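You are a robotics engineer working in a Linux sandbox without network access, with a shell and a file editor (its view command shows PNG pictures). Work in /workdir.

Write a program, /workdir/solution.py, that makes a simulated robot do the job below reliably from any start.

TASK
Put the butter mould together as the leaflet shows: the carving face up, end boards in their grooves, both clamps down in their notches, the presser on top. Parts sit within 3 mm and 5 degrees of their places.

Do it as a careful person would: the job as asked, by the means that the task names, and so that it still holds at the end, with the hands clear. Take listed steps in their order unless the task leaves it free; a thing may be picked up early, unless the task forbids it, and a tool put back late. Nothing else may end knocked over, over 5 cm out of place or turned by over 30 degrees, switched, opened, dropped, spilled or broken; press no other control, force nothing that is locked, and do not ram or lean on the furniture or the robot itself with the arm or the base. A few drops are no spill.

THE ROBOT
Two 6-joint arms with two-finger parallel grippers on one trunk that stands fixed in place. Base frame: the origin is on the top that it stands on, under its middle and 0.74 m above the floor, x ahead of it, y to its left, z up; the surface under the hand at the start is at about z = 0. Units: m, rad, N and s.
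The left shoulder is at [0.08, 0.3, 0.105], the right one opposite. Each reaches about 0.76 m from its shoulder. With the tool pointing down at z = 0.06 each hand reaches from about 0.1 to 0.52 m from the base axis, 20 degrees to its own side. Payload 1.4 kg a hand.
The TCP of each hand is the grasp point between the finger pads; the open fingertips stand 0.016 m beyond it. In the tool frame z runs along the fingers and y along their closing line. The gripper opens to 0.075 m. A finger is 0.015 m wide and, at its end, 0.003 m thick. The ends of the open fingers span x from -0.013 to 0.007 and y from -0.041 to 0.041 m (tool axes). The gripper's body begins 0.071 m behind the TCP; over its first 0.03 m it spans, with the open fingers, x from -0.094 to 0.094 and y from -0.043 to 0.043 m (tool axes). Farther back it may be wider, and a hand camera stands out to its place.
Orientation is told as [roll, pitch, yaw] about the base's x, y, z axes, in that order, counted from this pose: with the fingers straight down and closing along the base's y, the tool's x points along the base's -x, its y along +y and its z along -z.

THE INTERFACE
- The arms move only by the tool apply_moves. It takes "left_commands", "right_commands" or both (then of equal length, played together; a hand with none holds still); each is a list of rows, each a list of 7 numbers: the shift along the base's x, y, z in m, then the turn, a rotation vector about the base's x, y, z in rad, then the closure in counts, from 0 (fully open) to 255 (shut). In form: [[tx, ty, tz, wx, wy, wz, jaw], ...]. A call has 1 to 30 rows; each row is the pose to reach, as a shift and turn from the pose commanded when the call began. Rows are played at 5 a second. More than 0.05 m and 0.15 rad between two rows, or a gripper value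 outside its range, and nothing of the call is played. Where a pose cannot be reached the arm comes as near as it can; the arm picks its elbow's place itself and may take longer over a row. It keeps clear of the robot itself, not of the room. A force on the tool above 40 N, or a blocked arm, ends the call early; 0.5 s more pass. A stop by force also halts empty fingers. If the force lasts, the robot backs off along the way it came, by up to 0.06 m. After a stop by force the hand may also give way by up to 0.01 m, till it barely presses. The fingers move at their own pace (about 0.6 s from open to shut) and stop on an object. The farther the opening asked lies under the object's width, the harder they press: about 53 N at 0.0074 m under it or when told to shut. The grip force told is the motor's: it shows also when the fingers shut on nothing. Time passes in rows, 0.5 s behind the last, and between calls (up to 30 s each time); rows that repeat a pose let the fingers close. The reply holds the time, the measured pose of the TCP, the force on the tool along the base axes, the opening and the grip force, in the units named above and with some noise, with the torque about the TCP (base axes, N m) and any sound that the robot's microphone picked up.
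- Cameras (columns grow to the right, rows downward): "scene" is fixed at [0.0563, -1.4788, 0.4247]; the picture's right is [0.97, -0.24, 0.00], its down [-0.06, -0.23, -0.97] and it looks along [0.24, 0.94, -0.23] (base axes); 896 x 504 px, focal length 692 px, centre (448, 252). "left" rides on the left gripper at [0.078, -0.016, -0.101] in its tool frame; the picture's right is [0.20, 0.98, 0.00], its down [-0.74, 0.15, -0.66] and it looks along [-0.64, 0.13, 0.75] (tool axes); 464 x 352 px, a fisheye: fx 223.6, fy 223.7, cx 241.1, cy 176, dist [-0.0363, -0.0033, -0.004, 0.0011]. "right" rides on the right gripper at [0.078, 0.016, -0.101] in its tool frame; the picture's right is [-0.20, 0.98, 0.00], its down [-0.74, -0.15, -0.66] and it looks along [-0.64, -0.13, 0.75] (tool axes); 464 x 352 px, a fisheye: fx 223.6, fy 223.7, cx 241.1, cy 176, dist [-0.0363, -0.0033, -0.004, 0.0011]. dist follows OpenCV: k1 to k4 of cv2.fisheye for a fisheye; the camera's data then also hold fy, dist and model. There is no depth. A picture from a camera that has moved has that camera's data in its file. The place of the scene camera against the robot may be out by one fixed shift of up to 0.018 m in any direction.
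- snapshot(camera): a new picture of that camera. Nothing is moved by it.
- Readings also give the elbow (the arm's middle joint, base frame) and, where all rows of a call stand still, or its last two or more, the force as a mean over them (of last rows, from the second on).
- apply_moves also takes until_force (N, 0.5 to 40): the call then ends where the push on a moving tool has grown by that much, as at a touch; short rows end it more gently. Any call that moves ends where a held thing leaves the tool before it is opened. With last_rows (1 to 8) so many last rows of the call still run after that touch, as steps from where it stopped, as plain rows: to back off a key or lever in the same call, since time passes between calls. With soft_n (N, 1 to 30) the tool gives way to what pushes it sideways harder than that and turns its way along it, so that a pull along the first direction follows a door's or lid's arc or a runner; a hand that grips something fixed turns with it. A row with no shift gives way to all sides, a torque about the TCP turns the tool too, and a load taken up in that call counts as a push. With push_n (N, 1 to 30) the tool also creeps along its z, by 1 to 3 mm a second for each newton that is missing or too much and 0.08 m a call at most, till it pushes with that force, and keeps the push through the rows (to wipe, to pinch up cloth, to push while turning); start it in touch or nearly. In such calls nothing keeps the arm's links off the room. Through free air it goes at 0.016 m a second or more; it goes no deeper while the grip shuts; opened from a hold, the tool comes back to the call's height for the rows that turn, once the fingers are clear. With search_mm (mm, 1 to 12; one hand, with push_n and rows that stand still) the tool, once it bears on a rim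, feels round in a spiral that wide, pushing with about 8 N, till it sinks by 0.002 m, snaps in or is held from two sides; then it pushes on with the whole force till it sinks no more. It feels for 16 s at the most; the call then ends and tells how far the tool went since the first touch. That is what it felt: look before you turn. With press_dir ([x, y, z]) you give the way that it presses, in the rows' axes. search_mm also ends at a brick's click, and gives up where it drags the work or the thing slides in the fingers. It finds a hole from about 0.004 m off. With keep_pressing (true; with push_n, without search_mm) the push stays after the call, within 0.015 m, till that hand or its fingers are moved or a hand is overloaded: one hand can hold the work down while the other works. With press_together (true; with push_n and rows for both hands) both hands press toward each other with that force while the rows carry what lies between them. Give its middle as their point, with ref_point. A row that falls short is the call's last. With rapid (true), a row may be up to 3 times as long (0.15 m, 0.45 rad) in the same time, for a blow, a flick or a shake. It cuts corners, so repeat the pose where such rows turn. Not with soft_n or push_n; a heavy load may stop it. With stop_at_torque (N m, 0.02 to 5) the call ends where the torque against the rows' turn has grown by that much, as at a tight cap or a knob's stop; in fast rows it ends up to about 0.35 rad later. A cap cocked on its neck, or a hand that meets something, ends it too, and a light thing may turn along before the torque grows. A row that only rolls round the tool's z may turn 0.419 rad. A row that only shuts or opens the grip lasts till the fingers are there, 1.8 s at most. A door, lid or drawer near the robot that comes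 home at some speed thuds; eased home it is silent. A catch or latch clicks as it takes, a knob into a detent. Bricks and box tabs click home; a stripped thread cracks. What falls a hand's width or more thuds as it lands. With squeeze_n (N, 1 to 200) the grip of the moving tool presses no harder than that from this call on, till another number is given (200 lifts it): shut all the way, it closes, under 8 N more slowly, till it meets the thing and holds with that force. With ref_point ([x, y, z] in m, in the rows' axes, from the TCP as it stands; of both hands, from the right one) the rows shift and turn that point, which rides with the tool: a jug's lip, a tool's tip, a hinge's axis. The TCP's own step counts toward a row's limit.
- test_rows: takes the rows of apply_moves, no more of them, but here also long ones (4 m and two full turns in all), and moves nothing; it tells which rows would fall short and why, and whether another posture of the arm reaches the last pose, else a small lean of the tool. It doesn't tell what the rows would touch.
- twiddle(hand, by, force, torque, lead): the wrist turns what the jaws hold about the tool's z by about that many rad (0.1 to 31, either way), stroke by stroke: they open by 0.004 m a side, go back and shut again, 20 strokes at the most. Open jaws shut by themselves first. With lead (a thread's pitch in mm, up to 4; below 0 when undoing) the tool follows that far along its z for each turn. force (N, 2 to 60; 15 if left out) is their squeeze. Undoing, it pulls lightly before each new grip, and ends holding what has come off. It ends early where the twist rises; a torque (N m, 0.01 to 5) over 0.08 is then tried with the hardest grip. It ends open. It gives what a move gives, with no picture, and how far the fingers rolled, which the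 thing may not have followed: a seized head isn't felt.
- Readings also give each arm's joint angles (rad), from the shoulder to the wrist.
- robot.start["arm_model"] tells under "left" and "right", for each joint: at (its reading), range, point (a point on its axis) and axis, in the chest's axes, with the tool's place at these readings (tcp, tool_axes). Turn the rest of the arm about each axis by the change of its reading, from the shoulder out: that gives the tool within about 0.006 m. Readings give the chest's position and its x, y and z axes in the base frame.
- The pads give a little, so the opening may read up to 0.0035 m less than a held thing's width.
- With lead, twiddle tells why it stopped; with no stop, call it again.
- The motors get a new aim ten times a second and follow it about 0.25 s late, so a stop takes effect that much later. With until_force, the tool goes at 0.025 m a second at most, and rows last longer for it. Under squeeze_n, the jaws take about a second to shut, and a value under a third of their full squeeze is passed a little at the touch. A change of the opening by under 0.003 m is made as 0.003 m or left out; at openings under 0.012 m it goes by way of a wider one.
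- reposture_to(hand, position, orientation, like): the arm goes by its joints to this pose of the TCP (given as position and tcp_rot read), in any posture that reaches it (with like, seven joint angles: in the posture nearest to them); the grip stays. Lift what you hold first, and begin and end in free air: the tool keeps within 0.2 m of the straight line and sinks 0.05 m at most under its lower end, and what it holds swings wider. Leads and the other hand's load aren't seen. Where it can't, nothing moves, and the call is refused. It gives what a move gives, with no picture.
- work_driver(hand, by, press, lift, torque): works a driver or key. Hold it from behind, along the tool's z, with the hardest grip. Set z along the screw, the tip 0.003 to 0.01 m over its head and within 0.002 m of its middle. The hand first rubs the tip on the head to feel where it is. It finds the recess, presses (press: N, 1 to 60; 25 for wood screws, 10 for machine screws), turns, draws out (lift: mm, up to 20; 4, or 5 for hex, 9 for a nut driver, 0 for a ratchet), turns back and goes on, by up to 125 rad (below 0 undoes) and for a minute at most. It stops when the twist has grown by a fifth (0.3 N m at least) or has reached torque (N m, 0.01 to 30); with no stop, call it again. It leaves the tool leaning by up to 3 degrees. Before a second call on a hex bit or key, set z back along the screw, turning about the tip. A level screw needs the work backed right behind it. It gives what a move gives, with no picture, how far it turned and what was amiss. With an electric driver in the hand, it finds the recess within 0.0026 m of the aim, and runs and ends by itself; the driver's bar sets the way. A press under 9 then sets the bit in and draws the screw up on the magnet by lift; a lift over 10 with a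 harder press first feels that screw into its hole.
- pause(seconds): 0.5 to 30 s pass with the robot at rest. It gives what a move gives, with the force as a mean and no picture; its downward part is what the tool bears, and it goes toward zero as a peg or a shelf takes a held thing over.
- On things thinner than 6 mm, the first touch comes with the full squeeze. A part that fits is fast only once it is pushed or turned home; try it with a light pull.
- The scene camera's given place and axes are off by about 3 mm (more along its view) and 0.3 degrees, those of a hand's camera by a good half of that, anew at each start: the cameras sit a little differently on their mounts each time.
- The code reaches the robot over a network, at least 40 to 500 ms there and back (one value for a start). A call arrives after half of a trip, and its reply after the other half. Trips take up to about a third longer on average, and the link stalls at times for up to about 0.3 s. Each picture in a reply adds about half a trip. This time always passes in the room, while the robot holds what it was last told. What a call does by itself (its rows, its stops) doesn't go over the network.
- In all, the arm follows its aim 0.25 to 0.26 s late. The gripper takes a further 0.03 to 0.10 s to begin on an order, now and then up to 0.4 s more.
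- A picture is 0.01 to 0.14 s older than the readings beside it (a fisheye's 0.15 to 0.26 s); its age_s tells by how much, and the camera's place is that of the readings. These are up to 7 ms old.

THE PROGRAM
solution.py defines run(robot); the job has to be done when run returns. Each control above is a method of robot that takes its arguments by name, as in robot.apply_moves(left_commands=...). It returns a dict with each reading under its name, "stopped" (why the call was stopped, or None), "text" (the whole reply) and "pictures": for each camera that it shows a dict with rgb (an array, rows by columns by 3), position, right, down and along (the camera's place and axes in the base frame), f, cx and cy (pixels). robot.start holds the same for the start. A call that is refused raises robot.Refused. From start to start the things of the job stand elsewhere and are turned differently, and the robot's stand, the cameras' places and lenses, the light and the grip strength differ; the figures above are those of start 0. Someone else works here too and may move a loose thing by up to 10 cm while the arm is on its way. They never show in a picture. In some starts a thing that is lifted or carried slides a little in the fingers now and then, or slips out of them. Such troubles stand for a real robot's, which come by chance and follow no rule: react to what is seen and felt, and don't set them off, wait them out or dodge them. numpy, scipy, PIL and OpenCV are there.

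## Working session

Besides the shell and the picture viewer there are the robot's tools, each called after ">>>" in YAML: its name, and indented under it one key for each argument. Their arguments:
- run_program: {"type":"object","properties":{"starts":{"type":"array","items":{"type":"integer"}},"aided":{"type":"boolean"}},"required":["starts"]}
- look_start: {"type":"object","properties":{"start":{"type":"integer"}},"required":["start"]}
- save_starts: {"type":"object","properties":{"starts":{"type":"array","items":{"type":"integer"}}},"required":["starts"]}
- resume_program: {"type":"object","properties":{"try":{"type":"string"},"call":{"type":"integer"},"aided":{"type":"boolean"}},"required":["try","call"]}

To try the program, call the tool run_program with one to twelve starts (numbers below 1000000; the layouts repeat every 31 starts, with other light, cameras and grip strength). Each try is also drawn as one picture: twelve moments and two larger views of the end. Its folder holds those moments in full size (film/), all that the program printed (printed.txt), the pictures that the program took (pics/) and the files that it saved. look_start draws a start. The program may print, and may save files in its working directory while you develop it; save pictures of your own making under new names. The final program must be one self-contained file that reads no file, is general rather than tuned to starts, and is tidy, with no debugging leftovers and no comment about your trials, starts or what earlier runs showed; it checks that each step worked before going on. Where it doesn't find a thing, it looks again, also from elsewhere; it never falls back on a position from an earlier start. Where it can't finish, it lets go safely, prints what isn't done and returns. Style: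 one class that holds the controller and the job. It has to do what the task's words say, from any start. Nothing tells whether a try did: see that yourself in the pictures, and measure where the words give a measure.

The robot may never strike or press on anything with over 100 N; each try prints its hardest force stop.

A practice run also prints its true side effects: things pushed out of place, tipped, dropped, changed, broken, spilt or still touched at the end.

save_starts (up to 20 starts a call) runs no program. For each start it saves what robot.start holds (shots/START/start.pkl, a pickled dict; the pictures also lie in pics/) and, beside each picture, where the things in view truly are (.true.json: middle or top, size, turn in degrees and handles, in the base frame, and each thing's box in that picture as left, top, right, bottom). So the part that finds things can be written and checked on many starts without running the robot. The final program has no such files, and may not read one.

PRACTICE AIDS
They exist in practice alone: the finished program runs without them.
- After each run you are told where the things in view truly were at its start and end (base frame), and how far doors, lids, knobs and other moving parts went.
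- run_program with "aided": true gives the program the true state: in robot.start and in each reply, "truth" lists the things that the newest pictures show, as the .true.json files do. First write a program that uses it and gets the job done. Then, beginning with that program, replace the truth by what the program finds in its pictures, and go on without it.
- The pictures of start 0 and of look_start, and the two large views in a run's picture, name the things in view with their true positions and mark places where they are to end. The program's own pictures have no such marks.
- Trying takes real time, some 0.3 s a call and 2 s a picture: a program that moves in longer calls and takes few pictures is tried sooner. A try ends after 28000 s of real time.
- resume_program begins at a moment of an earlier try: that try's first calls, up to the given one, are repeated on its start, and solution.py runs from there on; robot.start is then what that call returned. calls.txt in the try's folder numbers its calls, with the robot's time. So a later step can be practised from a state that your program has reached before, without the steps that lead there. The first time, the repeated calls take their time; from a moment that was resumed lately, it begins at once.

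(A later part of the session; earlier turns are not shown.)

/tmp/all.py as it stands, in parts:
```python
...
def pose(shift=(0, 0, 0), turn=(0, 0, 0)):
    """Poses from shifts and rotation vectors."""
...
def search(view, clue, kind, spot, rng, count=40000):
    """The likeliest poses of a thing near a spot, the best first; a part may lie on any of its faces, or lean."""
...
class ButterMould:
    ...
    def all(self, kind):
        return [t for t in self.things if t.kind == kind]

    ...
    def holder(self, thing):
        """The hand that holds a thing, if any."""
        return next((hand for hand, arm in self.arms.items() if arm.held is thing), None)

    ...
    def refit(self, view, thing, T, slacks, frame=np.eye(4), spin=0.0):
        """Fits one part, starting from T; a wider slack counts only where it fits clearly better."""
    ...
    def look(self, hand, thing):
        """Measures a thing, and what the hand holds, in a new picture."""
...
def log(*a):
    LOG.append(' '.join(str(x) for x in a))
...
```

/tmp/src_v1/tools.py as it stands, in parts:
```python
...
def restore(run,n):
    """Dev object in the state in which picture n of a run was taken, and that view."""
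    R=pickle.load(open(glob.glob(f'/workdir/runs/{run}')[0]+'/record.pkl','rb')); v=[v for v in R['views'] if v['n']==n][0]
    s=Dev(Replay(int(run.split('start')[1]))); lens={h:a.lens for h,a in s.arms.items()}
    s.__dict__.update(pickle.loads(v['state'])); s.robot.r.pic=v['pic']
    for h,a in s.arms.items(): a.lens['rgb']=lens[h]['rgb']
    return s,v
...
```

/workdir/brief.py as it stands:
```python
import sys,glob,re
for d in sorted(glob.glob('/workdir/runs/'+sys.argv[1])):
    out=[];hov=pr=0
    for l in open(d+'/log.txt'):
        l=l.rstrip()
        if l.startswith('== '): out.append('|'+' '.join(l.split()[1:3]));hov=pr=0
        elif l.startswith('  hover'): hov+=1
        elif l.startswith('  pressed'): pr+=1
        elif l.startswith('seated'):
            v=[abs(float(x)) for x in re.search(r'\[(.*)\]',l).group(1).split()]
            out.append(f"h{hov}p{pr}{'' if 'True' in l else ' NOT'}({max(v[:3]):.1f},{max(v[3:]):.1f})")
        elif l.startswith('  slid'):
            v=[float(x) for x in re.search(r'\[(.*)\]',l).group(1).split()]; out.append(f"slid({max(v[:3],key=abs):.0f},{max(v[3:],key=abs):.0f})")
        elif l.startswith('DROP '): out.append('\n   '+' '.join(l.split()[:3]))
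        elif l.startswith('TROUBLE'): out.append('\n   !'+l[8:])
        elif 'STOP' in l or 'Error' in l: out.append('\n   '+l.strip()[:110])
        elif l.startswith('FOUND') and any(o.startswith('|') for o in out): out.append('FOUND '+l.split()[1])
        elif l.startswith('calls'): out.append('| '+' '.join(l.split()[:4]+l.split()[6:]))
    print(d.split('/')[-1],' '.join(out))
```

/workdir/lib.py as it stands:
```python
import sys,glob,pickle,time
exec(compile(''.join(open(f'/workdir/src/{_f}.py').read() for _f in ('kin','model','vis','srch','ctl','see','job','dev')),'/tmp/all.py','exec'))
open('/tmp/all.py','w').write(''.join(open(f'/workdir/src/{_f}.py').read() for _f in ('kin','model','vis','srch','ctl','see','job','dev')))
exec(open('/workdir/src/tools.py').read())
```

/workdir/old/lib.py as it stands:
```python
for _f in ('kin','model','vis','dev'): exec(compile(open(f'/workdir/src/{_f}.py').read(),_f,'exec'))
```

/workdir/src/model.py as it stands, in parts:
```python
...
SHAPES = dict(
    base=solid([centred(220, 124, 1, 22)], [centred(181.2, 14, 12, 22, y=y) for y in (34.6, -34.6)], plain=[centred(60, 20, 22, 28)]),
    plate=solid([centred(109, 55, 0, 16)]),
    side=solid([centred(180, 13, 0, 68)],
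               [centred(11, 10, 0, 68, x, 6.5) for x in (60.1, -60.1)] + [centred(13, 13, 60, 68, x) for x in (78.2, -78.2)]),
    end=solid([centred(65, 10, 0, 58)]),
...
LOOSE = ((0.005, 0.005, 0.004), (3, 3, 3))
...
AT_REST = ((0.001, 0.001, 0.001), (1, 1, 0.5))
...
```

View /workdir/runs/021_start115/film.png

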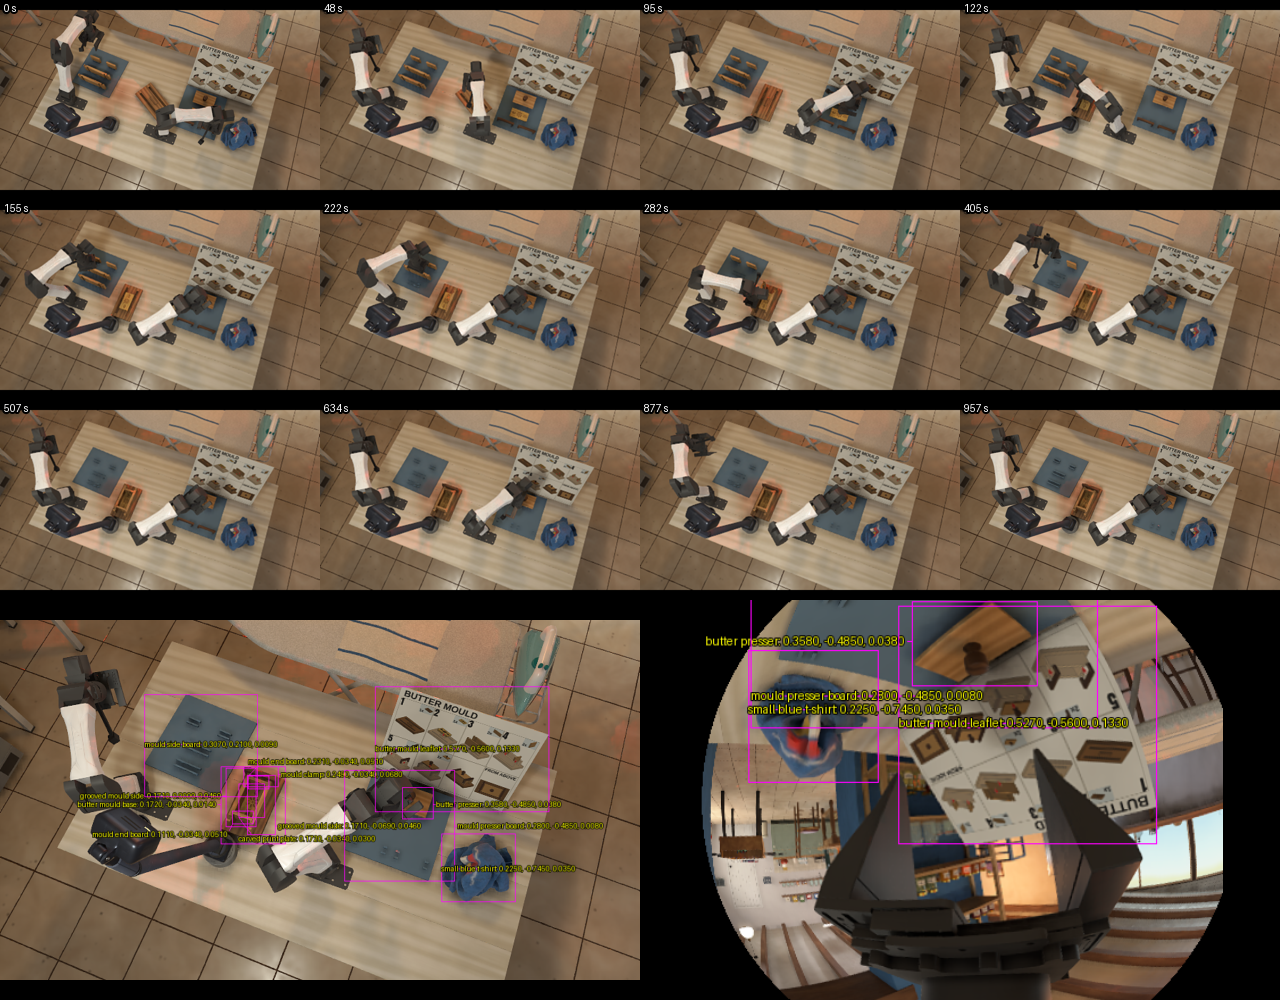

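```bash
cd /workdir && python3 brief.py '021_start112'; awk '/DROP end/{f=1} f' runs/021_start112/log.txt | cut -c1-200 | head -130
```

```text
021_start112 |base None |plate right slid(-0,-1) h1p1(0.6,0.2) |side left 
   DROP side 0.054 
   !the side slipped out of the left hand @ 55 FOUND side |side left h3p1(0.2,0.3) |side left h2p1(0.2,0.2) |end left 
   DROP end 0.079 
   !the end slipped out of the left hand @ 130 FOUND end |end left h1p1(0.3,0.6) |end left 
   !the fingers did not close on the end @ 170 |end left |hand over slid(-9,-1) h1p4(1.0,0.8) |clamp right h2p1(0.4,0.8) |clamp right h2p1(0.5,0.3) |end left 
   !the fingers met something on their way to the end @ 282 |end left 
   !the fingers met something on their way to the end @ 290 |end right 
   !the fingers met something on their way to the end @ 299 |end right 
   !the fingers met something on their way to the end @ 307 |end left 
   !the fingers met something on their way to the end @ 317 |end right 
   !the fingers met something on their way to the end @ 326 |end right 
   !the fingers met something on their way to the end @ 333 |end left 
   !the fingers met something on their way to the end @ 343 | calls 345 pics 89 cpu 132
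DROP end 0.079 [327.47 209.52  82.93  -0.32   0.38 -88.42]
TROUBLE the end slipped out of the left hand @ 130
   truth end [340. 208.  37.] yaw -89.0 tilt 12
  fit 151 pic 35 call 134 left rack:0.98/43 end:1.00/13 s 52.0 d [1.63 0.82 0.81 0.21 0.1  0.03]
  end? match 0.98 cover 18 score 14 colour 0.82 room 4 @ 134
FOUND end [333.31 249.65  52.58  69.95 -57.32  66.38] @ 134
== end left cost 0.04 grip [ 0.   -0.    0.04  0.41 -0.    3.11] 0.034 @ 134
  fit 157 pic 36 call 136 left rack:1.00/29 end:0.95/23 s 45.4 d [ 0.18  0.36 -0.15 -0.1   0.09  0.12]
  fit 158 pic 36 call 136 left end:0.96/22 s 17.4 d [-0.27  0.08 -0.06  0.09  0.41 -0.03]
  fit 159 pic 36 call 136 left end:0.96/23 s 17.7 d [-1.11  0.01 -0.78  0.12  0.93 -0.1 ]
  fit 160 pic 37 call 138 left rack:1.00/25 end:0.94/28 s 44.5 d [-0.    0.07  0.17  0.05  0.03  0.02]
  fit 161 pic 37 call 138 left end:0.94/28 s 20.2 d [-0.4  -0.01 -0.04 -0.01  0.44 -0.08]
  fit 162 pic 37 call 138 left end:0.93/28 s 20.4 d [-1.29 -0.16 -0.63 -0.07  0.9  -0.19]
  at grip @ 140 [ 0.56 -0.96  0.21  0.08  0.01  0.14] w 0.0342 F [2.2, 0.8, 1.6] bias [ 0.   0.1 -0.1 -0.   0.   0.2]
  gripped @ 141 [ 0.62 -0.72  0.19  0.02  0.02  0.15] w 0.0091 F [0.9, 0.4, -0.1] bias [ 0.   0.1 -0.1 -0.   0.   0.2]
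   truth end [153. -35. 140.] yaw 48.0 tilt 1
  fit 163 pic 38 call 146 left end:0.87/21 s 9.0 d [-0.23 -0.41  0.13 -0.18 -0.08 -0.07]
  fit 164 pic 38 call 146 left end:0.85/22 s 8.9 d [ 0.83 -0.39 -1.05  0.01 -1.65  0.06]
  fit 165 pic 38 call 146 left base:0.88/90 side:0.91/53 side:0.91/61 plate:0.99/13 s 111.4 d [ 0.43 -0.62  0.59  0.2   0.13  0.06]
   truth end [152. -37. 126.] yaw 47.0 tilt 1
  fit 166 pic 39 call 148 left end:0.89/20 s 9.2 d [-0.29 -0.32  0.16 -0.1  -0.04 -0.16]
  fit 167 pic 39 call 148 left end:0.94/20 s 10.4 d [-1.61 -0.44 -0.11 -0.13  0.46 -0.27]
  fit 168 pic 39 call 148 left base:0.83/89 side:0.91/54 side:0.88/63 plate:0.99/13 s 107.8 d [ 0.41  0.    0.07 -0.04 -0.04  0.06]
   truth end [149. -37. 115.] yaw 47.0 tilt 1
  fit 169 pic 40 call 153 left end:0.92/21 s 9.8 d [ 0.05 -0.25  0.11  0.01 -0.23 -0.07]
  fit 170 pic 40 call 153 left end:0.94/21 s 10.6 d [ 0.02 -0.36 -0.84  0.09 -1.03 -0.03]
  fit 171 pic 40 call 153 left base:0.87/90 side:0.87/55 side:0.90/66 plate:1.00/12 s 112.6 d [-0.43  0.22  0.53 -0.03 -0.09 -0.08]
  hover @ 153 [ 0.14  1.11 64.43  0.14 -0.39  0.23] w 0.0091 F [0.5, -2.0, 1.0] bias [-0.1 -0.1 -0.1 -0.   0.  -0.1]
  sunk to 0.050 @ 154 [-0.75 -1.06 50.1   0.12 -0.07  0.3 ] w 0.0091 F [1.4, -5.2, 2.4] bias [-0.1 -0.1 -0.1 -0.   0.  -0.1]
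  sunk to 0.036 @ 155 [-0.02 -0.61 36.3   0.04  0.03  0.08] w 0.0091 F [0.7, -1.4, 1.5] bias [-0.1 -0.1 -0.1 -0.   0.  -0.1]
  sunk to -0.004 @ 156 [-1.02 -1.19 -0.5  -0.09  0.45  0.32] w 0.0091 F [-0.1, 1.0, 1.1] bias [-0.1 -0.1 -0.1 -0.   0.  -0.1]
   truth end [149. -38.  51.] yaw 47.0 tilt 0
  fit 172 pic 41 call 157 left none
  fit 173 pic 41 call 157 left none
  fit 174 pic 41 call 157 left base:0.89/86 side:0.93/54 side:0.92/44 plate:0.00/0 s 98.9 d [-0.75  1.01  0.29  0.33 -0.04  0.23]
  pressed @ 157 [-1.01 -0.47 -0.41 -0.19  0.1  -0.04] w 0.0091 F [-0.1, 1.0, 1.1] bias [-0.1 -0.1 -0.1 -0.   0.  -0.1]
  fit 175 pic 42 call 160 left base:0.89/89 side:0.92/56 side:0.92/66 plate:1.00/13 s 120.2 d [-0.11 -1.07  0.22 -0.15 -0.   -0.14]
  fit 176 pic 42 call 160 left end:0.96/20 s 10.8 d [-0.24 -0.12  0.32  0.12  0.1  -0.07]
  fit 177 pic 42 call 160 left end:0.95/20 s 10.7 d [-0.96 -0.21  0.14  0.07  0.53 -0.16]
seated end True [-0.13 -0.29  0.32  0.12  0.1  -0.56] @ 160
== end left cost 2.15 grip [ 0.01  0.01  0.03 -1.32  1.01 -1.01] 0.075 @ 160
  fit 178 pic 43 call 163 left rack:1.00/29 s 28.7 d [ 0.29  1.47  0.71  0.09 -0.18  0.13]
  fit 179 pic 43 call 163 left end:0.37/30 s -8.0 d [-1.09  2.05 -0.03 -1.35 -0.9  -0.25]
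  fit 180 pic 43 call 163 left end:0.78/29 s 8.9 d [-4.68  7.42  8.6  -0.07 -5.46  1.13]
  fit 181 pic 44 call 165 left rack:1.00/27 s 26.3 d [ 0.27  0.18  0.69  0.04  0.25 -0.21]
  fit 182 pic 44 call 165 left end:0.74/32 s 8.6 d [-1.49  1.39  2.13 -0.31 -1.01 -0.2 ]
  fit 183 pic 44 call 165 left end:0.75/31 s 12.9 d [-1.4   1.05  2.04  1.17 -1.48  2.77]
  at grip @ 167 [ 1.01  0.46  0.48  0.09  0.07 -0.08] w 0.0749 F [0.4, -0.3, -0.1] bias [-0.1 -0.2  0.1 -0.   0.   0. ]
  gripped @ 168 [ 1.32  0.56  0.73 -0.09  0.19  0.09] w 0.0636 F [-1.2, 1.1, -0.3] bias [-0.1 -0.2  0.1 -0.   0.   0. ]
TROUBLE the fingers did not close on the end @ 170
== end left cost 1.30 grip [0.01 0.   0.01 0.   2.01 0.  ] 0.034 @ 170
  fit 184 pic 45 call 172 left rack:1.00/32 s 30.7 d [ 0.56 -0.92 -0.11  0.09 -0.28  0.32]
  fit 185 pic 45 call 172 left end:0.09/13 s -6.4 d [-0.   -0.56 -0.02  0.29  0.01 -0.1 ]
  fit 186 pic 45 call 172 left end:0.94/7 s 3.4 d [  1.54 -10.49   1.36   1.22  -0.04  -2.25]
  fit 187 pic 46 call 174 left rack:1.00/32 s 30.9 d [-0.24  0.54  0.38 -0.07  0.02 -0.28]
  fit 188 pic 46 call 174 left end:0.92/15 s 9.2 d [ 0.12 -2.13 -0.14 -0.03  0.12 -0.33]
  fit 189 pic 46 call 174 left end:0.69/20 s 9.0 d [ 1.53 -2.81 -0.25 -0.54 -0.17  0.1 ]
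  at grip @ 176 [-0.12 -0.13 -0.04 -0.    0.01  0.02] w 0.0344 F [-0.1, -0.7, 0.2] bias [ 0.  -0.2 -0.   0.   0.   0.1]
  gripped @ 177 [-0.14  0.48 -0.09 -0.18  0.02  0.02] w 0.0092 F [-1.0, -0.8, 0.4] bias [ 0.  -0.2 -0.   0.   0.   0.1]
== hand over 0.08 [ 0.31  0.01  0.29  0.15 -1.13  1.4 ] grip [-0.02  0.    0.05  0.    0.    0.  ] @ 178
   truth end [307. -16. 297.] yaw -128.0 tilt 46
  fit 190 pic 47 call 180 left end:0.86/12 s 1.4 d [-0.33 -1.02 -0.89  0.25  0.   -1.04]
  fit 191 pic 47 call 180 left end:0.87/13 s 5.0 d [-8.93 -0.42 -0.33 -0.01 -0.85 -0.81]
  slid [-8.93 -0.42 -0.33 -0.01 -0.85 -0.81] @ 180
  fit 192 pic 48 call 183 right end:0.81/9 s 1.0 d [-0.27 -2.28  0.21  0.39 -0.13  0.26]
  fit 193 pic 48 call 183 right end:0.93/7 s 4.7 d [ 0.2  -4.68  0.12 -0.67 -0.27 -1.9 ]
  fit 194 pic 49 call 185 right end:0.72/10 s 3.0 d [-0.42 -0.84 -0.   -0.3  -0.02  0.08]
  fit 195 pic 49 call 185 right end:0.89/10 s 6.2 d [ 0.01 -2.39 -0.49  0.47 -0.82  0.21]
  at grip @ 187 [ 1.98 -0.08 -0.44 -0.19  0.33  0.03] w 0.0343 F [0.3, 0.5, 0.5] bias [-0.1 -0.1  0.  -0.   0.1 -0. ]
  gripped @ 188 [ 1.73  1.2  -0.    0.72  0.22 -1.82] w 0.0092 F [-0.3, -0.1, 0.8] bias [-0.1 -0.1  0.  -0.   0.1 -0. ]
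   truth end [ 238. -114.  139.] yaw -9.0 tilt 91
  fit 196 pic 50 call 194 right end:0.70/18 s 2.5 d [ 0.01  0.3  -0.   -0.09  0.06 -0.46]
  fit 197 pic 50 call 194 right end:0.78/15 s 4.4 d [ 3.02  0.12  2.18 -0.09 -0.56 -0.08]
  fit 198 pic 50 call 194 right base:0.93/81 side:0.91/44 side:0.93/50 end:1.00/13 plate:0.86/15 s 119.1 d [ 0.1   2.65  2.83 -0.76  1.37  1.33]
   truth end [ 238. -121.  124.] yaw 38.0 tilt 93
  fit 199 pic 51 call 196 right end:0.68/16 s 2.3 d [-0.24  0.13 -0.05 -0.15  0.08 -0.4 ]
  fit 200 pic 51 call 196 right end:0.69/18 s 2.6 d [-0.99  0.21 -1.31 -0.12  3.92  0.04]
  fit 201 pic 51 call 196 right base:0.93/83 side:0.89/42 side:0.92/50 end:1.00/14 plate:0.95/19 s 120.0 d [-0.4  -0.01  0.22  0.07 -0.14  0.04]
   truth end [ 237. -120.  114.] yaw 40.0 tilt 92
  fit 202 pic 52 call 201 right end:0.67/16 s 2.1 d [-0.2   0.12 -0.07 -0.24  0.07 -0.35]
  fit 203 pic 52 call 201 right end:0.79/14 s 3.5 d [-1.86  0.3   2.06 -0.02  2.83 -0.32]
  fit 204 pic 52 call 201 right base:0.93/85 side:0.90/40 side:0.97/53 end:1.00/12 plate:0.91/19 s 125.7 d [ 0.22 -0.12 -0.23 -0.05  0.05  0.05]
  hover @ 201 [ 0.33  0.36 65.5  -0.02 -0.14 -0.04] w 0.0091 F [1.3, 0.8, 0.4] bias [ 0. -0. -0.  0. -0. -0.]
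  sunk to 0.050 @ 202 [ 0.17  0.68 47.75  0.1   0.15  0.25] w 0.0091 F [2.6, 1.6, -0.1] bias [ 0. -0. -0.  0. -0. -0.]
  sunk to 0.036 @ 203 [ 0.18  0.46 35.65  0.1  -0.02  0.31] w 0.0091 F [1.3, 1.4, -0.5] bias [ 0. -0. -0.  0. -0. -0.]
  sunk to -0.004 @ 204 [ 2.97  0.22  5.21  0.15 -0.98 -0.03] w 0.0091 F [-1.4, -1.3, 6.7] bias [ 0. -0. -0.  0. -0. -0.]
   truth side [218. -52.  46.] yaw 138.0 tilt 2
   truth end [ 239. -119.   55.] yaw 27.0 tilt 91
  fit 205 pic 53 call 205 right end:0.82/6 s 1.8 d [ 0.03 -0.13  0.02  0.01 -0.04 -0.17]
  fit 206 pic 53 call 205 right end:0.71/6 s 1.1 d [ 1.16 -0.14  0.07  0.01 -1.   -0.05]
  fit 207 pic 53 call 205 right base:0.93/79 side:0.86/32 side:0.96/61 end:1.00/13 plate:1.00/12 s 116.2 d [-0.87  0.34 -0.1   0.09  0.07 -0.  ]
  pressed @ 205 [ 1.99 -0.43  5.44  0.47 -1.01 -0.37] w 0.0091 F [-1.4, -1.3, 6.7] bias [ 0. -0. -0.  0. -0. -0.]
  sunk to -0.004 @ 206 [ 2.03  0.14  5.39  0.36 -1.01 -0.08] w 0.0091 F [-1.5, -1.6, 7.0] bias [ 0. -0. -0.  0. -0. -0.]
  fit 208 pic 54 call 207 right end:0.47/7 s -0.6 d [ 0.06 -0.01  0.02  0.01 -0.05 -0.19]
  fit 209 pic 54 call 207 right end:0.67/6 s 0.5 d [ 2.09  0.04  0.71  0.01 -1.91 -0.13]
  fit 210 pic 54 call 207 right base:0.90/79 side:0.84/32 side:0.97/61 end:1.00/13 plate:1.00/12 s 114.9 d [-0.34  0.02 -0.07 -0.01 -0.11  0.1 ]
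  pressed @ 207 [ 2.01 -0.43  5.47  0.35 -1.02 -0.09] w 0.0091 F [-1.5, -1.6, 7.0] bias [ 0. -0. -0.  0. -0. -0.]
  sunk to -0.006 @ 208 [ 2.17 -0.24  5.41 -0.11 -1.25 -0.1 ] w 0.0091 F [-0.3, -1.6, 7.2] bias [ 0. -0. -0.  0. -0. -0.]
  fit 211 pic 55 call 209 right none
  fit 212 pic 55 call 209 right none
  fit 213 pic 55 call 209 right base:0.91/79 side:0.84/32 side:0.93/61 end:1.00/13 plate:1.00/12 s 112.7 d [-0.11  0.04 -0.04  0.06 -0.    0.01]
  pressed @ 209 [ 2.   -0.36  5.37 -0.1  -1.2  -0.15] w 0.0091 F [-0.3, -1.6, 7.2] bias [ 0. -0. -0.  0. -0. -0.]
  sunk to -0.008 @ 210 [ 1.62 -0.49  4.99 -0.09 -1.22  0.06] w 0.0091 F [0.7, 0.3, 10.3] bias [ 0. -0. -0.  0. -0. -0.]
  fit 214 pic 56 call 211 right none
  fit 215 pic 56 call 211 right none
  fit 216 pic 56 call 211 right base:0.92/80 side:0.85/32 side:0.96/61 end:1.00/12 plate:1.00/12 s 114.8 d [ 0.07  0.14 -0.03 -0.04 -0.02  0.05]
  pressed @ 211 [ 2.12 -0.53  5.18 -0.08 -1.27 -0.09] w 0.0091 F [0.7, 0.3, 10.3] bias [ 0. -0. -0.  0. -0. -0.]
  fit 217 pic 57 call 214 right base:0.90/79 side:0.89/45 side:0.95/56 end:1.00/12 plate:0.90/16 s 117.0 d [ 0.64 -0.36  0.85 -0.04 -0.06 -0.03]
  fit 218 pic 57 call 214 right end:0.83/20 s 5.7 d [-0.29 -0.94  0.13  0.79 -0.49 -0.19]
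  fit 219 pic 57 call 214 right end:0.87/20 s 7.3 d [ 0.34  0.39  2.86  1.79 -2.01 -0.59]
seated end True [-0.12 -0.99  0.13  0.79 -0.49 -0.1 ] @ 214
== clamp right cost 0.08 grip [-0.    0.    0.05  0.   -0.17  0.  ] 0.034 @ 214
  fit 220 pic 58 call 217 right tray:1.00/30 clamp:0.94/15 clamp:0.97/23 s 58.6 d [ 0.56  0.34  0.3  -0.11  0.36  0.09]
  fit 221 pic 58 call 217 right clamp:0.97/23 s 19.0 d [ 0.08 -0.03  0.08 -0.05 -0.22 -0.01]
  fit 222 pic 58 call 217 right clamp:0.98/22 s 19.1 d [ 0.73 -0.16 -0.34 -0.14 -0.77  0.06]
  fit 223 pic 59 call 219 right tray:1.00/27 clamp:0.97/14 clamp:0.92/36 s 61.3 d [ 0.24  0.98  1.46  0.09 -0.47  0.32]
  fit 224 pic 59 call 219 right clamp:0.93/37 s 26.8 d [ 0.27 -0.06 -0.07 -0.06 -0.36  0.04]
  fit 225 pic 59 call 219 right clamp:0.94/36 s 27.7 d [ 1.28 -0.18 -0.81 -0.08 -1.06  0.14]
  at grip @ 221 [ 0.83 -0.9  -0.46  0.01  0.09  0.12] w 0.0342 F [0.2, -0.1, 1.0] bias [-0.  -0.1 -0.   0.1 -0.   0. ]
  gripped @ 222 [ 0.46 -0.28 -0.12 -0.07  0.05  0.16] w 0.0112 F [-0.7, -0.3, -0.2] bias [-0.  -0.1 -0.   0.1 -0.   0. ]
   truth clamp [ 249. -135.  150.] yaw 47.0 tilt 1
  fit 226 pic 60 call 226 right clamp:0.93/27 s 16.3 d [ 0.79 -0.11  0.08 -0.16 -0.06 -0.01]
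  fit 227 pic 60 call 226 right clamp:0.95/27 s 17.1 d [ 1.58 -0.21 -0.38 -0.18 -0.42  0.07]
  fit 228 pic 60 call 226 right base:0.90/75 side:0.91/44 side:0.96/44 end:0.91/12 end:1.00/11 plate:0.92/14 s 115.5 d [ 1.3  -0.13 -0.61  0.13  0.17 -0.25]
   truth clamp [ 252. -132.  120.] yaw 47.0 tilt 1
  fit 229 pic 61 call 228 right clamp:0.92/27 s 15.0 d [ 0.3  -0.14  0.05 -0.15  0.24 -0.18]
  fit 230 pic 61 call 228 right clamp:0.89/28 s 15.1 d [ 0.28 -0.25 -1.01 -0.06  0.78 -0.27]
  fit 231 pic 61 call 228 right base:0.91/74 side:0.86/46 side:0.97/44 end:0.89/12 end:0.99/12 plate:0.96/14 s 115.2 d [-0.38  0.27 -0.19 -0.06  0.04  0.03]
   truth clamp [ 251. -130.  109.] yaw 48.0 tilt 0
  fit 232 pic 62 call 231 right clamp:0.92/28 s 14.4 d [ 0.8   0.01  0.16 -0.06 -0.08 -0.05]
```

```bash
cd /workdir && cat src/tools.py show.py; cat src/srch.py; cat /tmp/t12.py
```

```text
def truth_bodies(things):
    return [dict(kind=KIND[t['name']],T=flat(t['centre'][0],t['centre'][1],t['foot_top_z'][0],np.radians(t['yaw'])),tilt=t['tilt']) for t in things if t['name'] in KIND]
def draw(view,res,k=2,crop=(0,260),text=''):
    im=cv2.resize(view['pic']['rgb'][...,::-1],None,fx=k,fy=k,interpolation=cv2.INTER_CUBIC)
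    im=(255*(im/255.)**0.75).astype(np.uint8)
    cs,_=cv2.findContours(cv2.resize(view['mask'],None,fx=k,fy=k,interpolation=cv2.INTER_NEAREST),cv2.RETR_LIST,cv2.CHAIN_APPROX_NONE)
    cv2.drawContours(im,cs,-1,(255,128,128),1)
    for res in (res if isinstance(res,list) else [res]):
      if res:
        for uv,n in zip(res['edges']['uv'],res['near']):
            p=np.round(((uv[[1,3]]+.5)*k-.5)*16).astype(int).tolist()
            cv2.line(im,tuple(p[0]),tuple(p[1]),(0,255,0) if n>0.3 else (0,255,255) if n>0.12 else (0,0,255),1,cv2.LINE_AA,4)
    im=im[int(crop[0]*k):int(crop[1]*k)].copy()
    for j,t in enumerate(text.split('\n')): cv2.putText(im,t,(5,18+18*j),0,0.5,(255,255,255),1,cv2.LINE_AA)
    return im
def sheet(ims,name,cols=2):
    ims=list(ims)
    while len(ims)%cols: ims.append(ims[0]*0)
    cv2.imwrite(name,np.vstack([np.hstack(ims[r:r+cols]) for r in range(0,len(ims),cols)]))
def outline(im,view,kind,T,k,col):
    S=SHAPES[kind]; P=inv(view['C'])@T
    for a,b in zip(project(view['pic'],apply(P,S.mid-S.half)),project(view['pic'],apply(P,S.mid+S.half))):
        cv2.line(im,tuple(np.round(((a+.5)*k-.5)*16).astype(int).tolist()),tuple(np.round(((b+.5)*k-.5)*16).astype(int).tolist()),col,1,cv2.LINE_AA,4)
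class Replay:
    Refused=type('Refused',(Exception,),{})
    def __init__(s,n): s.start=pickle.load(open(f'/workdir/shots/{n%31}/start.pkl','rb')); s.pic=None
    def snapshot(s,camera): return dict(pictures={camera:s.pic})
def restore(run,n):
    """Dev object in the state in which picture n of a run was taken, and that view."""
    R=pickle.load(open(glob.glob(f'/workdir/runs/{run}')[0]+'/record.pkl','rb')); v=[v for v in R['views'] if v['n']==n][0]
    s=Dev(Replay(int(run.split('start')[1]))); lens={h:a.lens for h,a in s.arms.items()}
    s.__dict__.update(pickle.loads(v['state'])); s.robot.r.pic=v['pic']
    for h,a in s.arms.items(): a.lens['rgb']=lens[h]['rgb']
    return s,v
def layout(n):
    TR={}
    for c in ('scene','left','right'):
        for t in json.load(open(f'/workdir/shots/{n%31}/pics/000_{c}.true.json'))['things']: TR[(t['name'],tuple(t['centre']))]=t
    return truth_bodies(TR.values())
exec(open('/workdir/lib.py').read())
R=pickle.load(open(glob.glob(f'/workdir/runs/{sys.argv[1]}')[0]+'/record.pkl','rb')); V={v['n']:v for v in R['views']}; k=float(sys.argv[3]) if len(sys.argv)>3 else 1.5; ims=[]
for a in sys.argv[2].split(','):
    if a[0]=='p': ims.append(draw(V[int(a[1:])],None,k,(0,280),a))
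    else:
        F=[R['fits'][int(i)] for i in a.split('+')]; ims.append(draw(V[F[0]['n']],[f['res'] for f in F],k,(0,280),a+' '+F[0]['text'][:80]))
sheet(ims,'/workdir/v/a.png',min(len(ims),2 if k>1.6 else 3))


def clues(view, bodies):
    """What a picture shows beyond some known bodies: maps of the parts' and boards' colours, and of edges by their direction."""
    pic, mask, C = view["pic"], view["mask"] > 0, view["C"]
    h, w = mask.shape
    directions = rays(pic, np.stack(np.meshgrid(np.arange(0.5, w, 2), np.arange(0.5, h, 2)), -1))
    poses = [b["T"] if b.get("held") else inv(C) @ b["T"] for b in bodies]
    tones = np.array([SHAPES[b["kind"]].tone for b in bodies] + [0.0])
    known = tones[cast(bodies, poses, directions.reshape(-1, 3))[1]].reshape(directions.shape[:2])
    down = directions @ C[:3, :3].T
    ground = C[:2, 3] - down[..., :2] * C[2, 3] / np.minimum(down[..., 2:], -1e-3)
    known, ground = known.repeat(2, 0).repeat(2, 1), ground.repeat(2, 0).repeat(2, 1)
    table = mask & (np.abs(ground - (0.3, 0)) < (0.33, 0.8)).all(-1)
    smooth = cv2.GaussianBlur(view["image"], (0, 0), 0.8)
    warm, red, light = warmth(smooth), warmth(smooth[..., [0, 1, 1]]), np.log(smooth.sum(-1) + 10)
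    bare = table & (light > np.percentile(light[table], 60))
    warm, red, light = (shade - np.median(shade[bare]) for shade in (warm, red, light))
    wood = np.clip((warm - 0.25 + np.clip(-0.4 * light - 0.3, 0, 0.25)) / 0.1, -1, 1)
    dark = np.clip(np.min([(red - 0.05) / 0.04, (1.75 * red - 0.75 * warm - 0.04) / 0.04, (-light - 0.25) / 0.15], 0), -1, 1)
    grey = np.where(np.maximum(wood, dark) > 0, 0, np.clip((-warm - 0.15) / 0.1, -1, 1))
    fresh = np.ones((h, w), np.float32)
    if bodies:
        lines = seen_edges(view, [dict(b, hides=False) for b in bodies], poses)["uv"]
        cv2.polylines(fresh, np.round(lines[:, 2:3] + 1.4 * (lines[:, ::4] - lines[:, 2:3])).astype(np.int32), False, 0.3, 3)
    slope = np.stack(np.gradient(smooth, axis=(1, 0)), -1) / (norm(smooth) + 40)[..., None, None]
    edges = []
    for angle in np.arange(8) * np.pi / 8:
        along = np.array([np.cos(angle), np.sin(angle)])
        stroke = cv2.line(np.zeros((7, 7), np.float32), *(np.round(3 + s * along).astype(int).tolist() for s in (-3, 3)), 1)
        step = norm(cv2.filter2D(slope @ (along[::-1] * (1, -1)), -1, stroke / stroke.sum()))
        step = np.maximum(step - 1.5 * cv2.filter2D(norm(slope @ along), -1, stroke / stroke.sum()), 0)
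        ridge = step > 0.6 * cv2.dilate(step, np.ones((5, 5), np.uint8))
        edges.append((fresh * ridge * step ** 2 / (step ** 2 + 0.012 ** 2)).astype(np.float32))
    blurred = [[cv2.GaussianBlur(cv2.dilate(e, np.ones((k, k), np.uint8)), (0, 0), 0.5 * k) for e in edges] for k in (5, 3, 1)]
    most = np.where(known > 0, 0.05, 1)
    colour = dict(wood=np.minimum(wood, most) * mask, dark=np.minimum(dark, most) * mask, grey=np.where(known < 0, -1, grey) * mask)
    return dict(edges=(np.array(blurred) - 0.35) * mask, mask=view["mask"] * (fresh == 1), colour=colour, ground=ground, table=table)


def tint(view, clue, shape, T):
    """How much of a shape's own colour shows at points within it, for poses T in the camera's frame: from -1 to 1."""
    u, v = np.round(project(view["pic"], apply(T, shape.core))).astype(int).clip(0, np.array(view["mask"].shape[::-1]) - 1).T
    return clue["colour"][shape.colour][v, u]


def likeness(view, clue, shape, T, level):
    """How well a shape at poses T in the camera's frame fits the clues, in pixels of edge."""
    pic = view["pic"]
    eye = -(T[:, None, :3, 3] @ T[:, :3, :3])[:, 0] - shape.middle
    area = np.abs(eye) @ (shape.size.prod() / shape.size) * pic["f"] ** 2 / norm(eye) ** 3
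    which, piece = np.nonzero(shape.shown[(eye @ SPHERE.T).argmax(1)])
    uv = project(pic, apply(T, shape.long_mid)[which, piece])
    run = project(pic, apply(T, shape.long_mid + shape.long_half)[which, piece]) - uv
    u, v = np.round(uv).astype(int).clip(0, np.array(view["mask"].shape[::-1]) - 1).T
    direction = np.round(np.arctan2(run[:, 1], run[:, 0]) * 8 / np.pi).astype(int) % 8
    lines = np.bincount(which, 2 * norm(run) * clue["edges"][level, direction, v, u], len(T))
    return lines + np.sqrt(area) * 6 * np.minimum(tint(view, clue, shape, T), 0.2).mean(0)


def search(view, clue, kind, spot, rng, count=40000):
    """The likeliest poses of a thing near a spot, the best first; a part may lie on any of its faces, or lean."""
    shape, C, loose = SHAPES[kind], view["C"], kind not in LANDMARKS
    near = clue["table"] & (norm(clue["ground"] - spot) < 0.3) & (clue["colour"][shape.colour] > -0.5)
    if not near.any():
        return []
    v, u = np.nonzero(near)
    chance = np.maximum(clue["colour"][shape.colour][near], 0.15)
    down = rays(view["pic"], np.c_[u, v][rng.choice(len(u), count, p=chance / chance.sum())]) @ C[:3, :3].T
    T = flat(0, 0, 0, rng.uniform(0, 2 * np.pi, count))
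    support = np.zeros(count)
    if loose:
        support = rng.choice((0, 0.008, 0.022, 0.04, 0.08), count, p=(0.3, 0.35, 0.2, 0.1, 0.05))
        lean = rng.uniform(-0.8, 0.8, count) * (rng.random(count) < 0.4)
        chance = np.abs(CUBE[:, 2, :3]) @ (1 / shape.size) * np.where(CUBE[:, 2, 2] > 0.5, 2, 1)
        T = T @ pose(turn=lean[:, None] * np.eye(3)[rng.integers(2, size=count)])
        T = T @ CUBE[rng.choice(len(CUBE), count, p=chance / chance.sum())]
    height = support + np.abs(T[:, 2, :3]) @ shape.size / 2
    T[:, :3, 3] = C[:3, 3] + down * ((height - C[2, 3]) / down[:, 2])[:, None]
    T, origin = inv(C) @ T, pose(-shape.middle)
    score = np.concatenate([likeness(view, clue, shape, some @ origin, 0) for some in np.array_split(T, 10)])
    sway = (0.003, 0.003, 0.003, 0.04, 0.04, 0.04) if loose else (0.004, 0.004, 0.002, 0.012, 0.012, 0.03)
    for keep, level, size in ((400, 0, 2.0), (300, 0, 1.4), (200, 1, 1.0), (150, 1, 0.7), (100, 2, 0.5), (100, 2, 0.35), (100, 2, 0.25)):
        steps = size * rng.normal(size=(keep, 30, 6)) * sway * (rng.random((keep, 30, 6)) < 0.6)
        steps[:, 0] = 0
        tried = T[np.argsort(-score)[:keep], None] @ twist(steps)
        rise = C[2] @ tried
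        low = rise[..., 3] - np.abs(rise[..., :3]) @ shape.size / 2
        score = likeness(view, clue, shape, tried.reshape(-1, 4, 4) @ origin, level).reshape(keep, -1)
        score -= 5000 * np.maximum(np.maximum(-low - 0.015, low - (0.095 if loose else 0.015)), 0)
        T, score = tried[np.arange(keep), score.argmax(1)], score.max(1)
    found, corners = [], shape.corners - shape.middle
    for i in np.argsort(-score):
        distinct = all(norm(apply(T[i], corners)[:, None] - apply(F, corners)).min(1).max() > 0.012 for F in found)
        if score[i] > max(20, 0.6 * score.max()) and distinct:
            found.append(T[i])
    found = [C @ F for F in found[:4]]
    if not loose:
        found = [flat(*(F[:3, 3] + (F - C)[:3, 3] * (shape.middle[2] - F[2, 3]) / (F - C)[2, 3]), yaw_of(F)) for F in found]
    return [F @ origin for F in found]
import os; os.chdir('/workdir')
exec(open('lib.py').read())
for n in (9,10,11):
    s,v=restore('020_start101',n)
    print(n,[ (t.kind,mm(t.T)) for t in s.things if t.kind in('clamp','plate')])
s,v=restore('020_start101',9); t=s.all('plate')[0]; G=GRIPS['plate']
take=s.taking('right',t); cost=take+s.seating('right',t,s.open_seats('plate')[0])
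def dense(width,n):
    ribs = (((6, 0, 16), (6, 0, -65)), ((6, 3, 16), (6, 27, -65)), ((-9, 1.5, 16), (-55, 3, -42)), ((-2, 3, 16), (-25, 14, -55)))
    f=np.concatenate([np.linspace(a,b,n) for a,b in ribs])/1000+(0,width/2,0)
    return np.r_[f,f*(1,-1,1)]
for i in np.argsort(cost)[:14]:
    g=G[i]; T=t.T@way_in(g)
    r=[]
    for n in (8,16,64):
        P=apply(T,dense(g.opening,n)); r.append(min(box_gaps(P,c.T,SHAPES['clamp'].boxes).min() for c in s.all('clamp'))*1000)
    print(mm(g.tool@TOOL_DOWN),round(g.opening,3),'cost',round(cost[i],3),'own',round(g.cost,3),'room',np.round(r,1))
```

```bash
cd /workdir && python3 show.py 021_start112 p35,180,183,188,218,219 1.3
```

```text
(no output)
```

View /workdir/v/a.png

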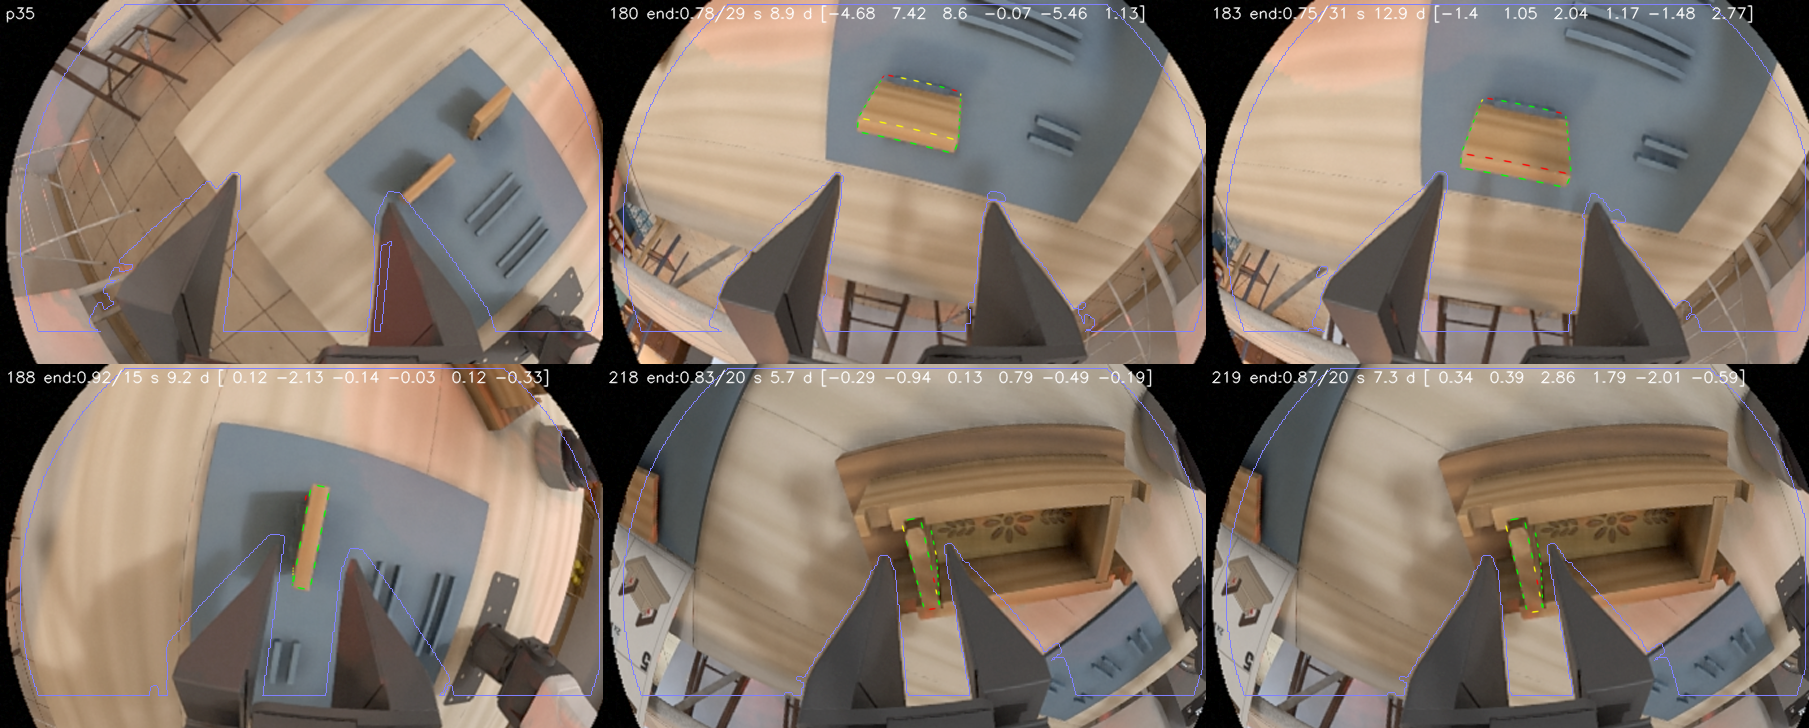

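```bash
cd /workdir && cat > /tmp/t13.py <<'E'
import os,re; os.chdir('/workdir')
exec(open('lib.py').read())
S=SHAPES['end']
def quarter(T):
    c=T@pose(S.middle)@pose(turn=np.outer((1,-1),(0,np.pi/2,0)))@pose(-S.middle)
    return c[c[:,2,2].argmax()]
class Q(Exception): pass
def test(run,n):
    s,v=restore(run,n); hand=v['hand']; out=[]
    orig=s.check
    def check(view,thing):
        if thing.kind=='end' and thing.place is None:
            a=s.refit(view,thing,thing.T,(AT_REST,LOOSE)); b=s.refit(view,thing,quarter(thing.T),[LOOSE])
            out.append(f"as is {a.match:.2f}/{a.cover:.0f} s {a.score:.1f} | turned {b.match:.2f}/{b.cover:.0f} s {b.score:.1f}  gain {b.score-a.score:.1f}")
        return orig(view,thing)
    s.check=check
    for t in s.all('end'):
        if t.place is None and not s.holder(t) and not t.lost:
            try: s.look(hand,t)
            except RuntimeError as e: out.append(str(e))
    print(run,n,out,flush=True)
for n in (43,44,45,46,57): test('021_start112',n)
for d in sorted(glob.glob('runs/021_*')+glob.glob('runs/018_*')):
    L=open(d+'/log.txt').read().split('\n')
    for i,l in enumerate(L):
        if l.startswith('seated end'):
            test(d[5:],int(re.search(r'pic (\d+)',L[i-1]).group(1)))
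E
python3 /tmp/t13.py
```

```text
Traceback (most recent call last):
  File "/tmp/t13.py", line 22, in <module>
    for n in (43,44,45,46,57): test('021_start112',n)
                               ~~~~^^^^^^^^^^^^^^^^^^
  File "/tmp/t13.py", line 19, in test
    try: s.look(hand,t)
         ~~~~~~^^^^^^^^
  File "/tmp/all.py", line 1122, in look
    arm, view, self.busy = self.arms[hand], self.snap(hand), hand
                                            ~~~~~~~~~^^^^^^
  File "/tmp/all.py", line 1680, in snap
    s.views.append({k:x for k,x in v.items() if k!='image'}|dict(state=s.state()))
                                                                       ~~~~~~~^^
  File "/tmp/all.py", line 1675, in state
    return pickle.dumps({k:v for k,v in s.__dict__.items() if k not in('robot','record','views','arms')}|dict(arms=s.arms))
           ~~~~~~~~~~~~^^^^^^^^^^^^^^^^^^^^^^^^^^^^^^^^^^^^^^^^^^^^^^^^^^^^^^^^^^^^^^^^^^^^^^^^^^^^^^^^^^^^^^^^^^^^^^^^^^^^
AttributeError: Can't get local object 'test.<locals>.check'
```

```bash
cd /workdir && sed -i 's/    s.check=check/    s.check=check; s.state=lambda:None/' /tmp/t13.py && python3 /tmp/t13.py
```

```text
021_start112 43 ['as is 0.78/29 s 8.9 | turned 0.75/31 s 10.7  gain 1.8']
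021_start112 44 ['as is 0.74/32 s 8.6 | turned 0.97/29 s 16.9  gain 8.2']
021_start112 45 ['as is 0.94/7 s 3.4 | turned 0.91/8 s 4.1  gain 0.7']
021_start112 46 ['as is 0.92/15 s 9.2 | turned 0.91/13 s 10.4  gain 1.3']
021_start112 57 ['as is 0.83/20 s 5.7 | turned 0.91/16 s 7.2  gain 1.5']
018_start69 42 ['as is 0.95/19 s 9.5 | turned 0.90/15 s 6.6  gain -2.9']
018_start69 49 ['as is 0.90/18 s 8.1 | turned 0.91/15 s 6.6  gain -1.5']
018_start88 39 ['as is 0.93/18 s 8.4 | turned 0.93/16 s 7.8  gain -0.6']
018_start88 48 ['as is 0.90/18 s 8.3 | turned 1.00/16 s 8.7  gain 0.5']
018_start92 37 ['as is 0.98/16 s 8.3 | turned 0.96/14 s 7.2  gain -1.2']
018_start92 44 ['as is 0.97/13 s 6.8 | turned 0.92/13 s 6.3  gain -0.5']
018_start93 39 ['as is 0.96/20 s 10.6 | turned 0.91/17 s 7.8  gain -2.8']
018_start93 46 ['as is 0.98/21 s 11.6 | turned 0.92/19 s 8.9  gain -2.7']
018_start94 39 ['as is 0.91/21 s 9.5 | turned 0.87/16 s 6.4  gain -3.1']
018_start94 46 ['as is 0.99/18 s 9.9 | turned 0.96/17 s 8.9  gain -1.1']
018_start95 36 ['as is 0.93/22 s 10.4 | turned 0.91/18 s 7.3  gain -3.1']
018_start95 43 ['as is 0.99/18 s 9.6 | turned 0.93/17 s 8.5  gain -1.1']
018_start96 41 ['as is 0.83/22 s 8.0 | turned 0.78/18 s 5.4  gain -2.6']
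018_start96 48 ['as is 0.96/17 s 8.5 | turned 0.96/16 s 8.0  gain -0.5']
018_start97 37 ['as is 0.97/18 s 9.7 | turned 0.93/17 s 8.3  gain -1.4']
018_start97 44 ['as is 0.93/18 s 8.8 | turned 0.96/15 s 7.7  gain -1.1']
018_start98 41 ['as is 0.93/17 s 8.5 | turned 0.91/16 s 7.3  gain -1.3']
018_start98 48 ['as is 0.98/21 s 11.5 | turned 0.94/17 s 8.4  gain -3.0']
018_start99 36 ['as is 0.97/18 s 9.7 | turned 0.92/18 s 7.9  gain -1.8']
018_start99 43 ['as is 0.98/21 s 11.5 | turned 0.93/18 s 8.5  gain -3.0']
021_start110 40 ['as is 0.99/21 s 12.2 | turned 0.97/18 s 9.3  gain -3.0']
021_start110 56 ['as is 0.95/20 s 10.1 | turned 0.92/16 s 7.3  gain -2.8']
021_start111 42 ['as is 0.90/21 s 9.1 | turned 0.90/16 s 6.8  gain -2.3']
021_start111 49 ['as is 0.94/17 s 8.6 | turned 0.89/19 s 7.5  gain -1.0']
021_start112 42 ['as is 0.00/0 s -inf | turned 0.00/0 s -inf  gain nan', 'the end is not where it was', 'as is 0.96/20 s 10.8 | turned 0.91/19 s 8.8  gain -1.9']
021_start112 57 ['as is 0.83/20 s 5.7 | turned 0.91/16 s 7.2  gain 1.5']
021_start113 42 ['as is 0.97/17 s 8.7 | turned 0.94/16 s 8.1  gain -0.6']
021_start113 49 ['as is 0.83/17 s 5.8 | turned 0.81/18 s 5.7  gain -0.0']
021_start114 54 ['as is 0.94/18 s 9.5 | turned 0.93/16 s 7.5  gain -2.0']
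021_start114 62 ['as is 0.96/16 s 8.8 | turned 0.93/15 s 7.1  gain -1.8']
021_start115 41 ['as is 0.94/18 s 9.0 | turned 0.87/16 s 6.5  gain -2.5']
021_start115 55 ['as is 0.84/15 s 4.9 | turned 0.83/14 s 4.8  gain -0.1']
021_start116 42 ['as is 0.99/21 s 12.0 | turned 0.92/18 s 8.1  gain -3.9']
021_start116 49 ['as is 0.97/16 s 8.5 | turned 0.94/16 s 8.1  gain -0.4']
021_start132 57 ['as is 0.97/19 s 9.8 | turned 0.93/15 s 6.8  gain -3.0']
021_start132 64 ['as is 0.91/17 s 8.1 | turned 0.88/16 s 6.7  gain -1.4']
```

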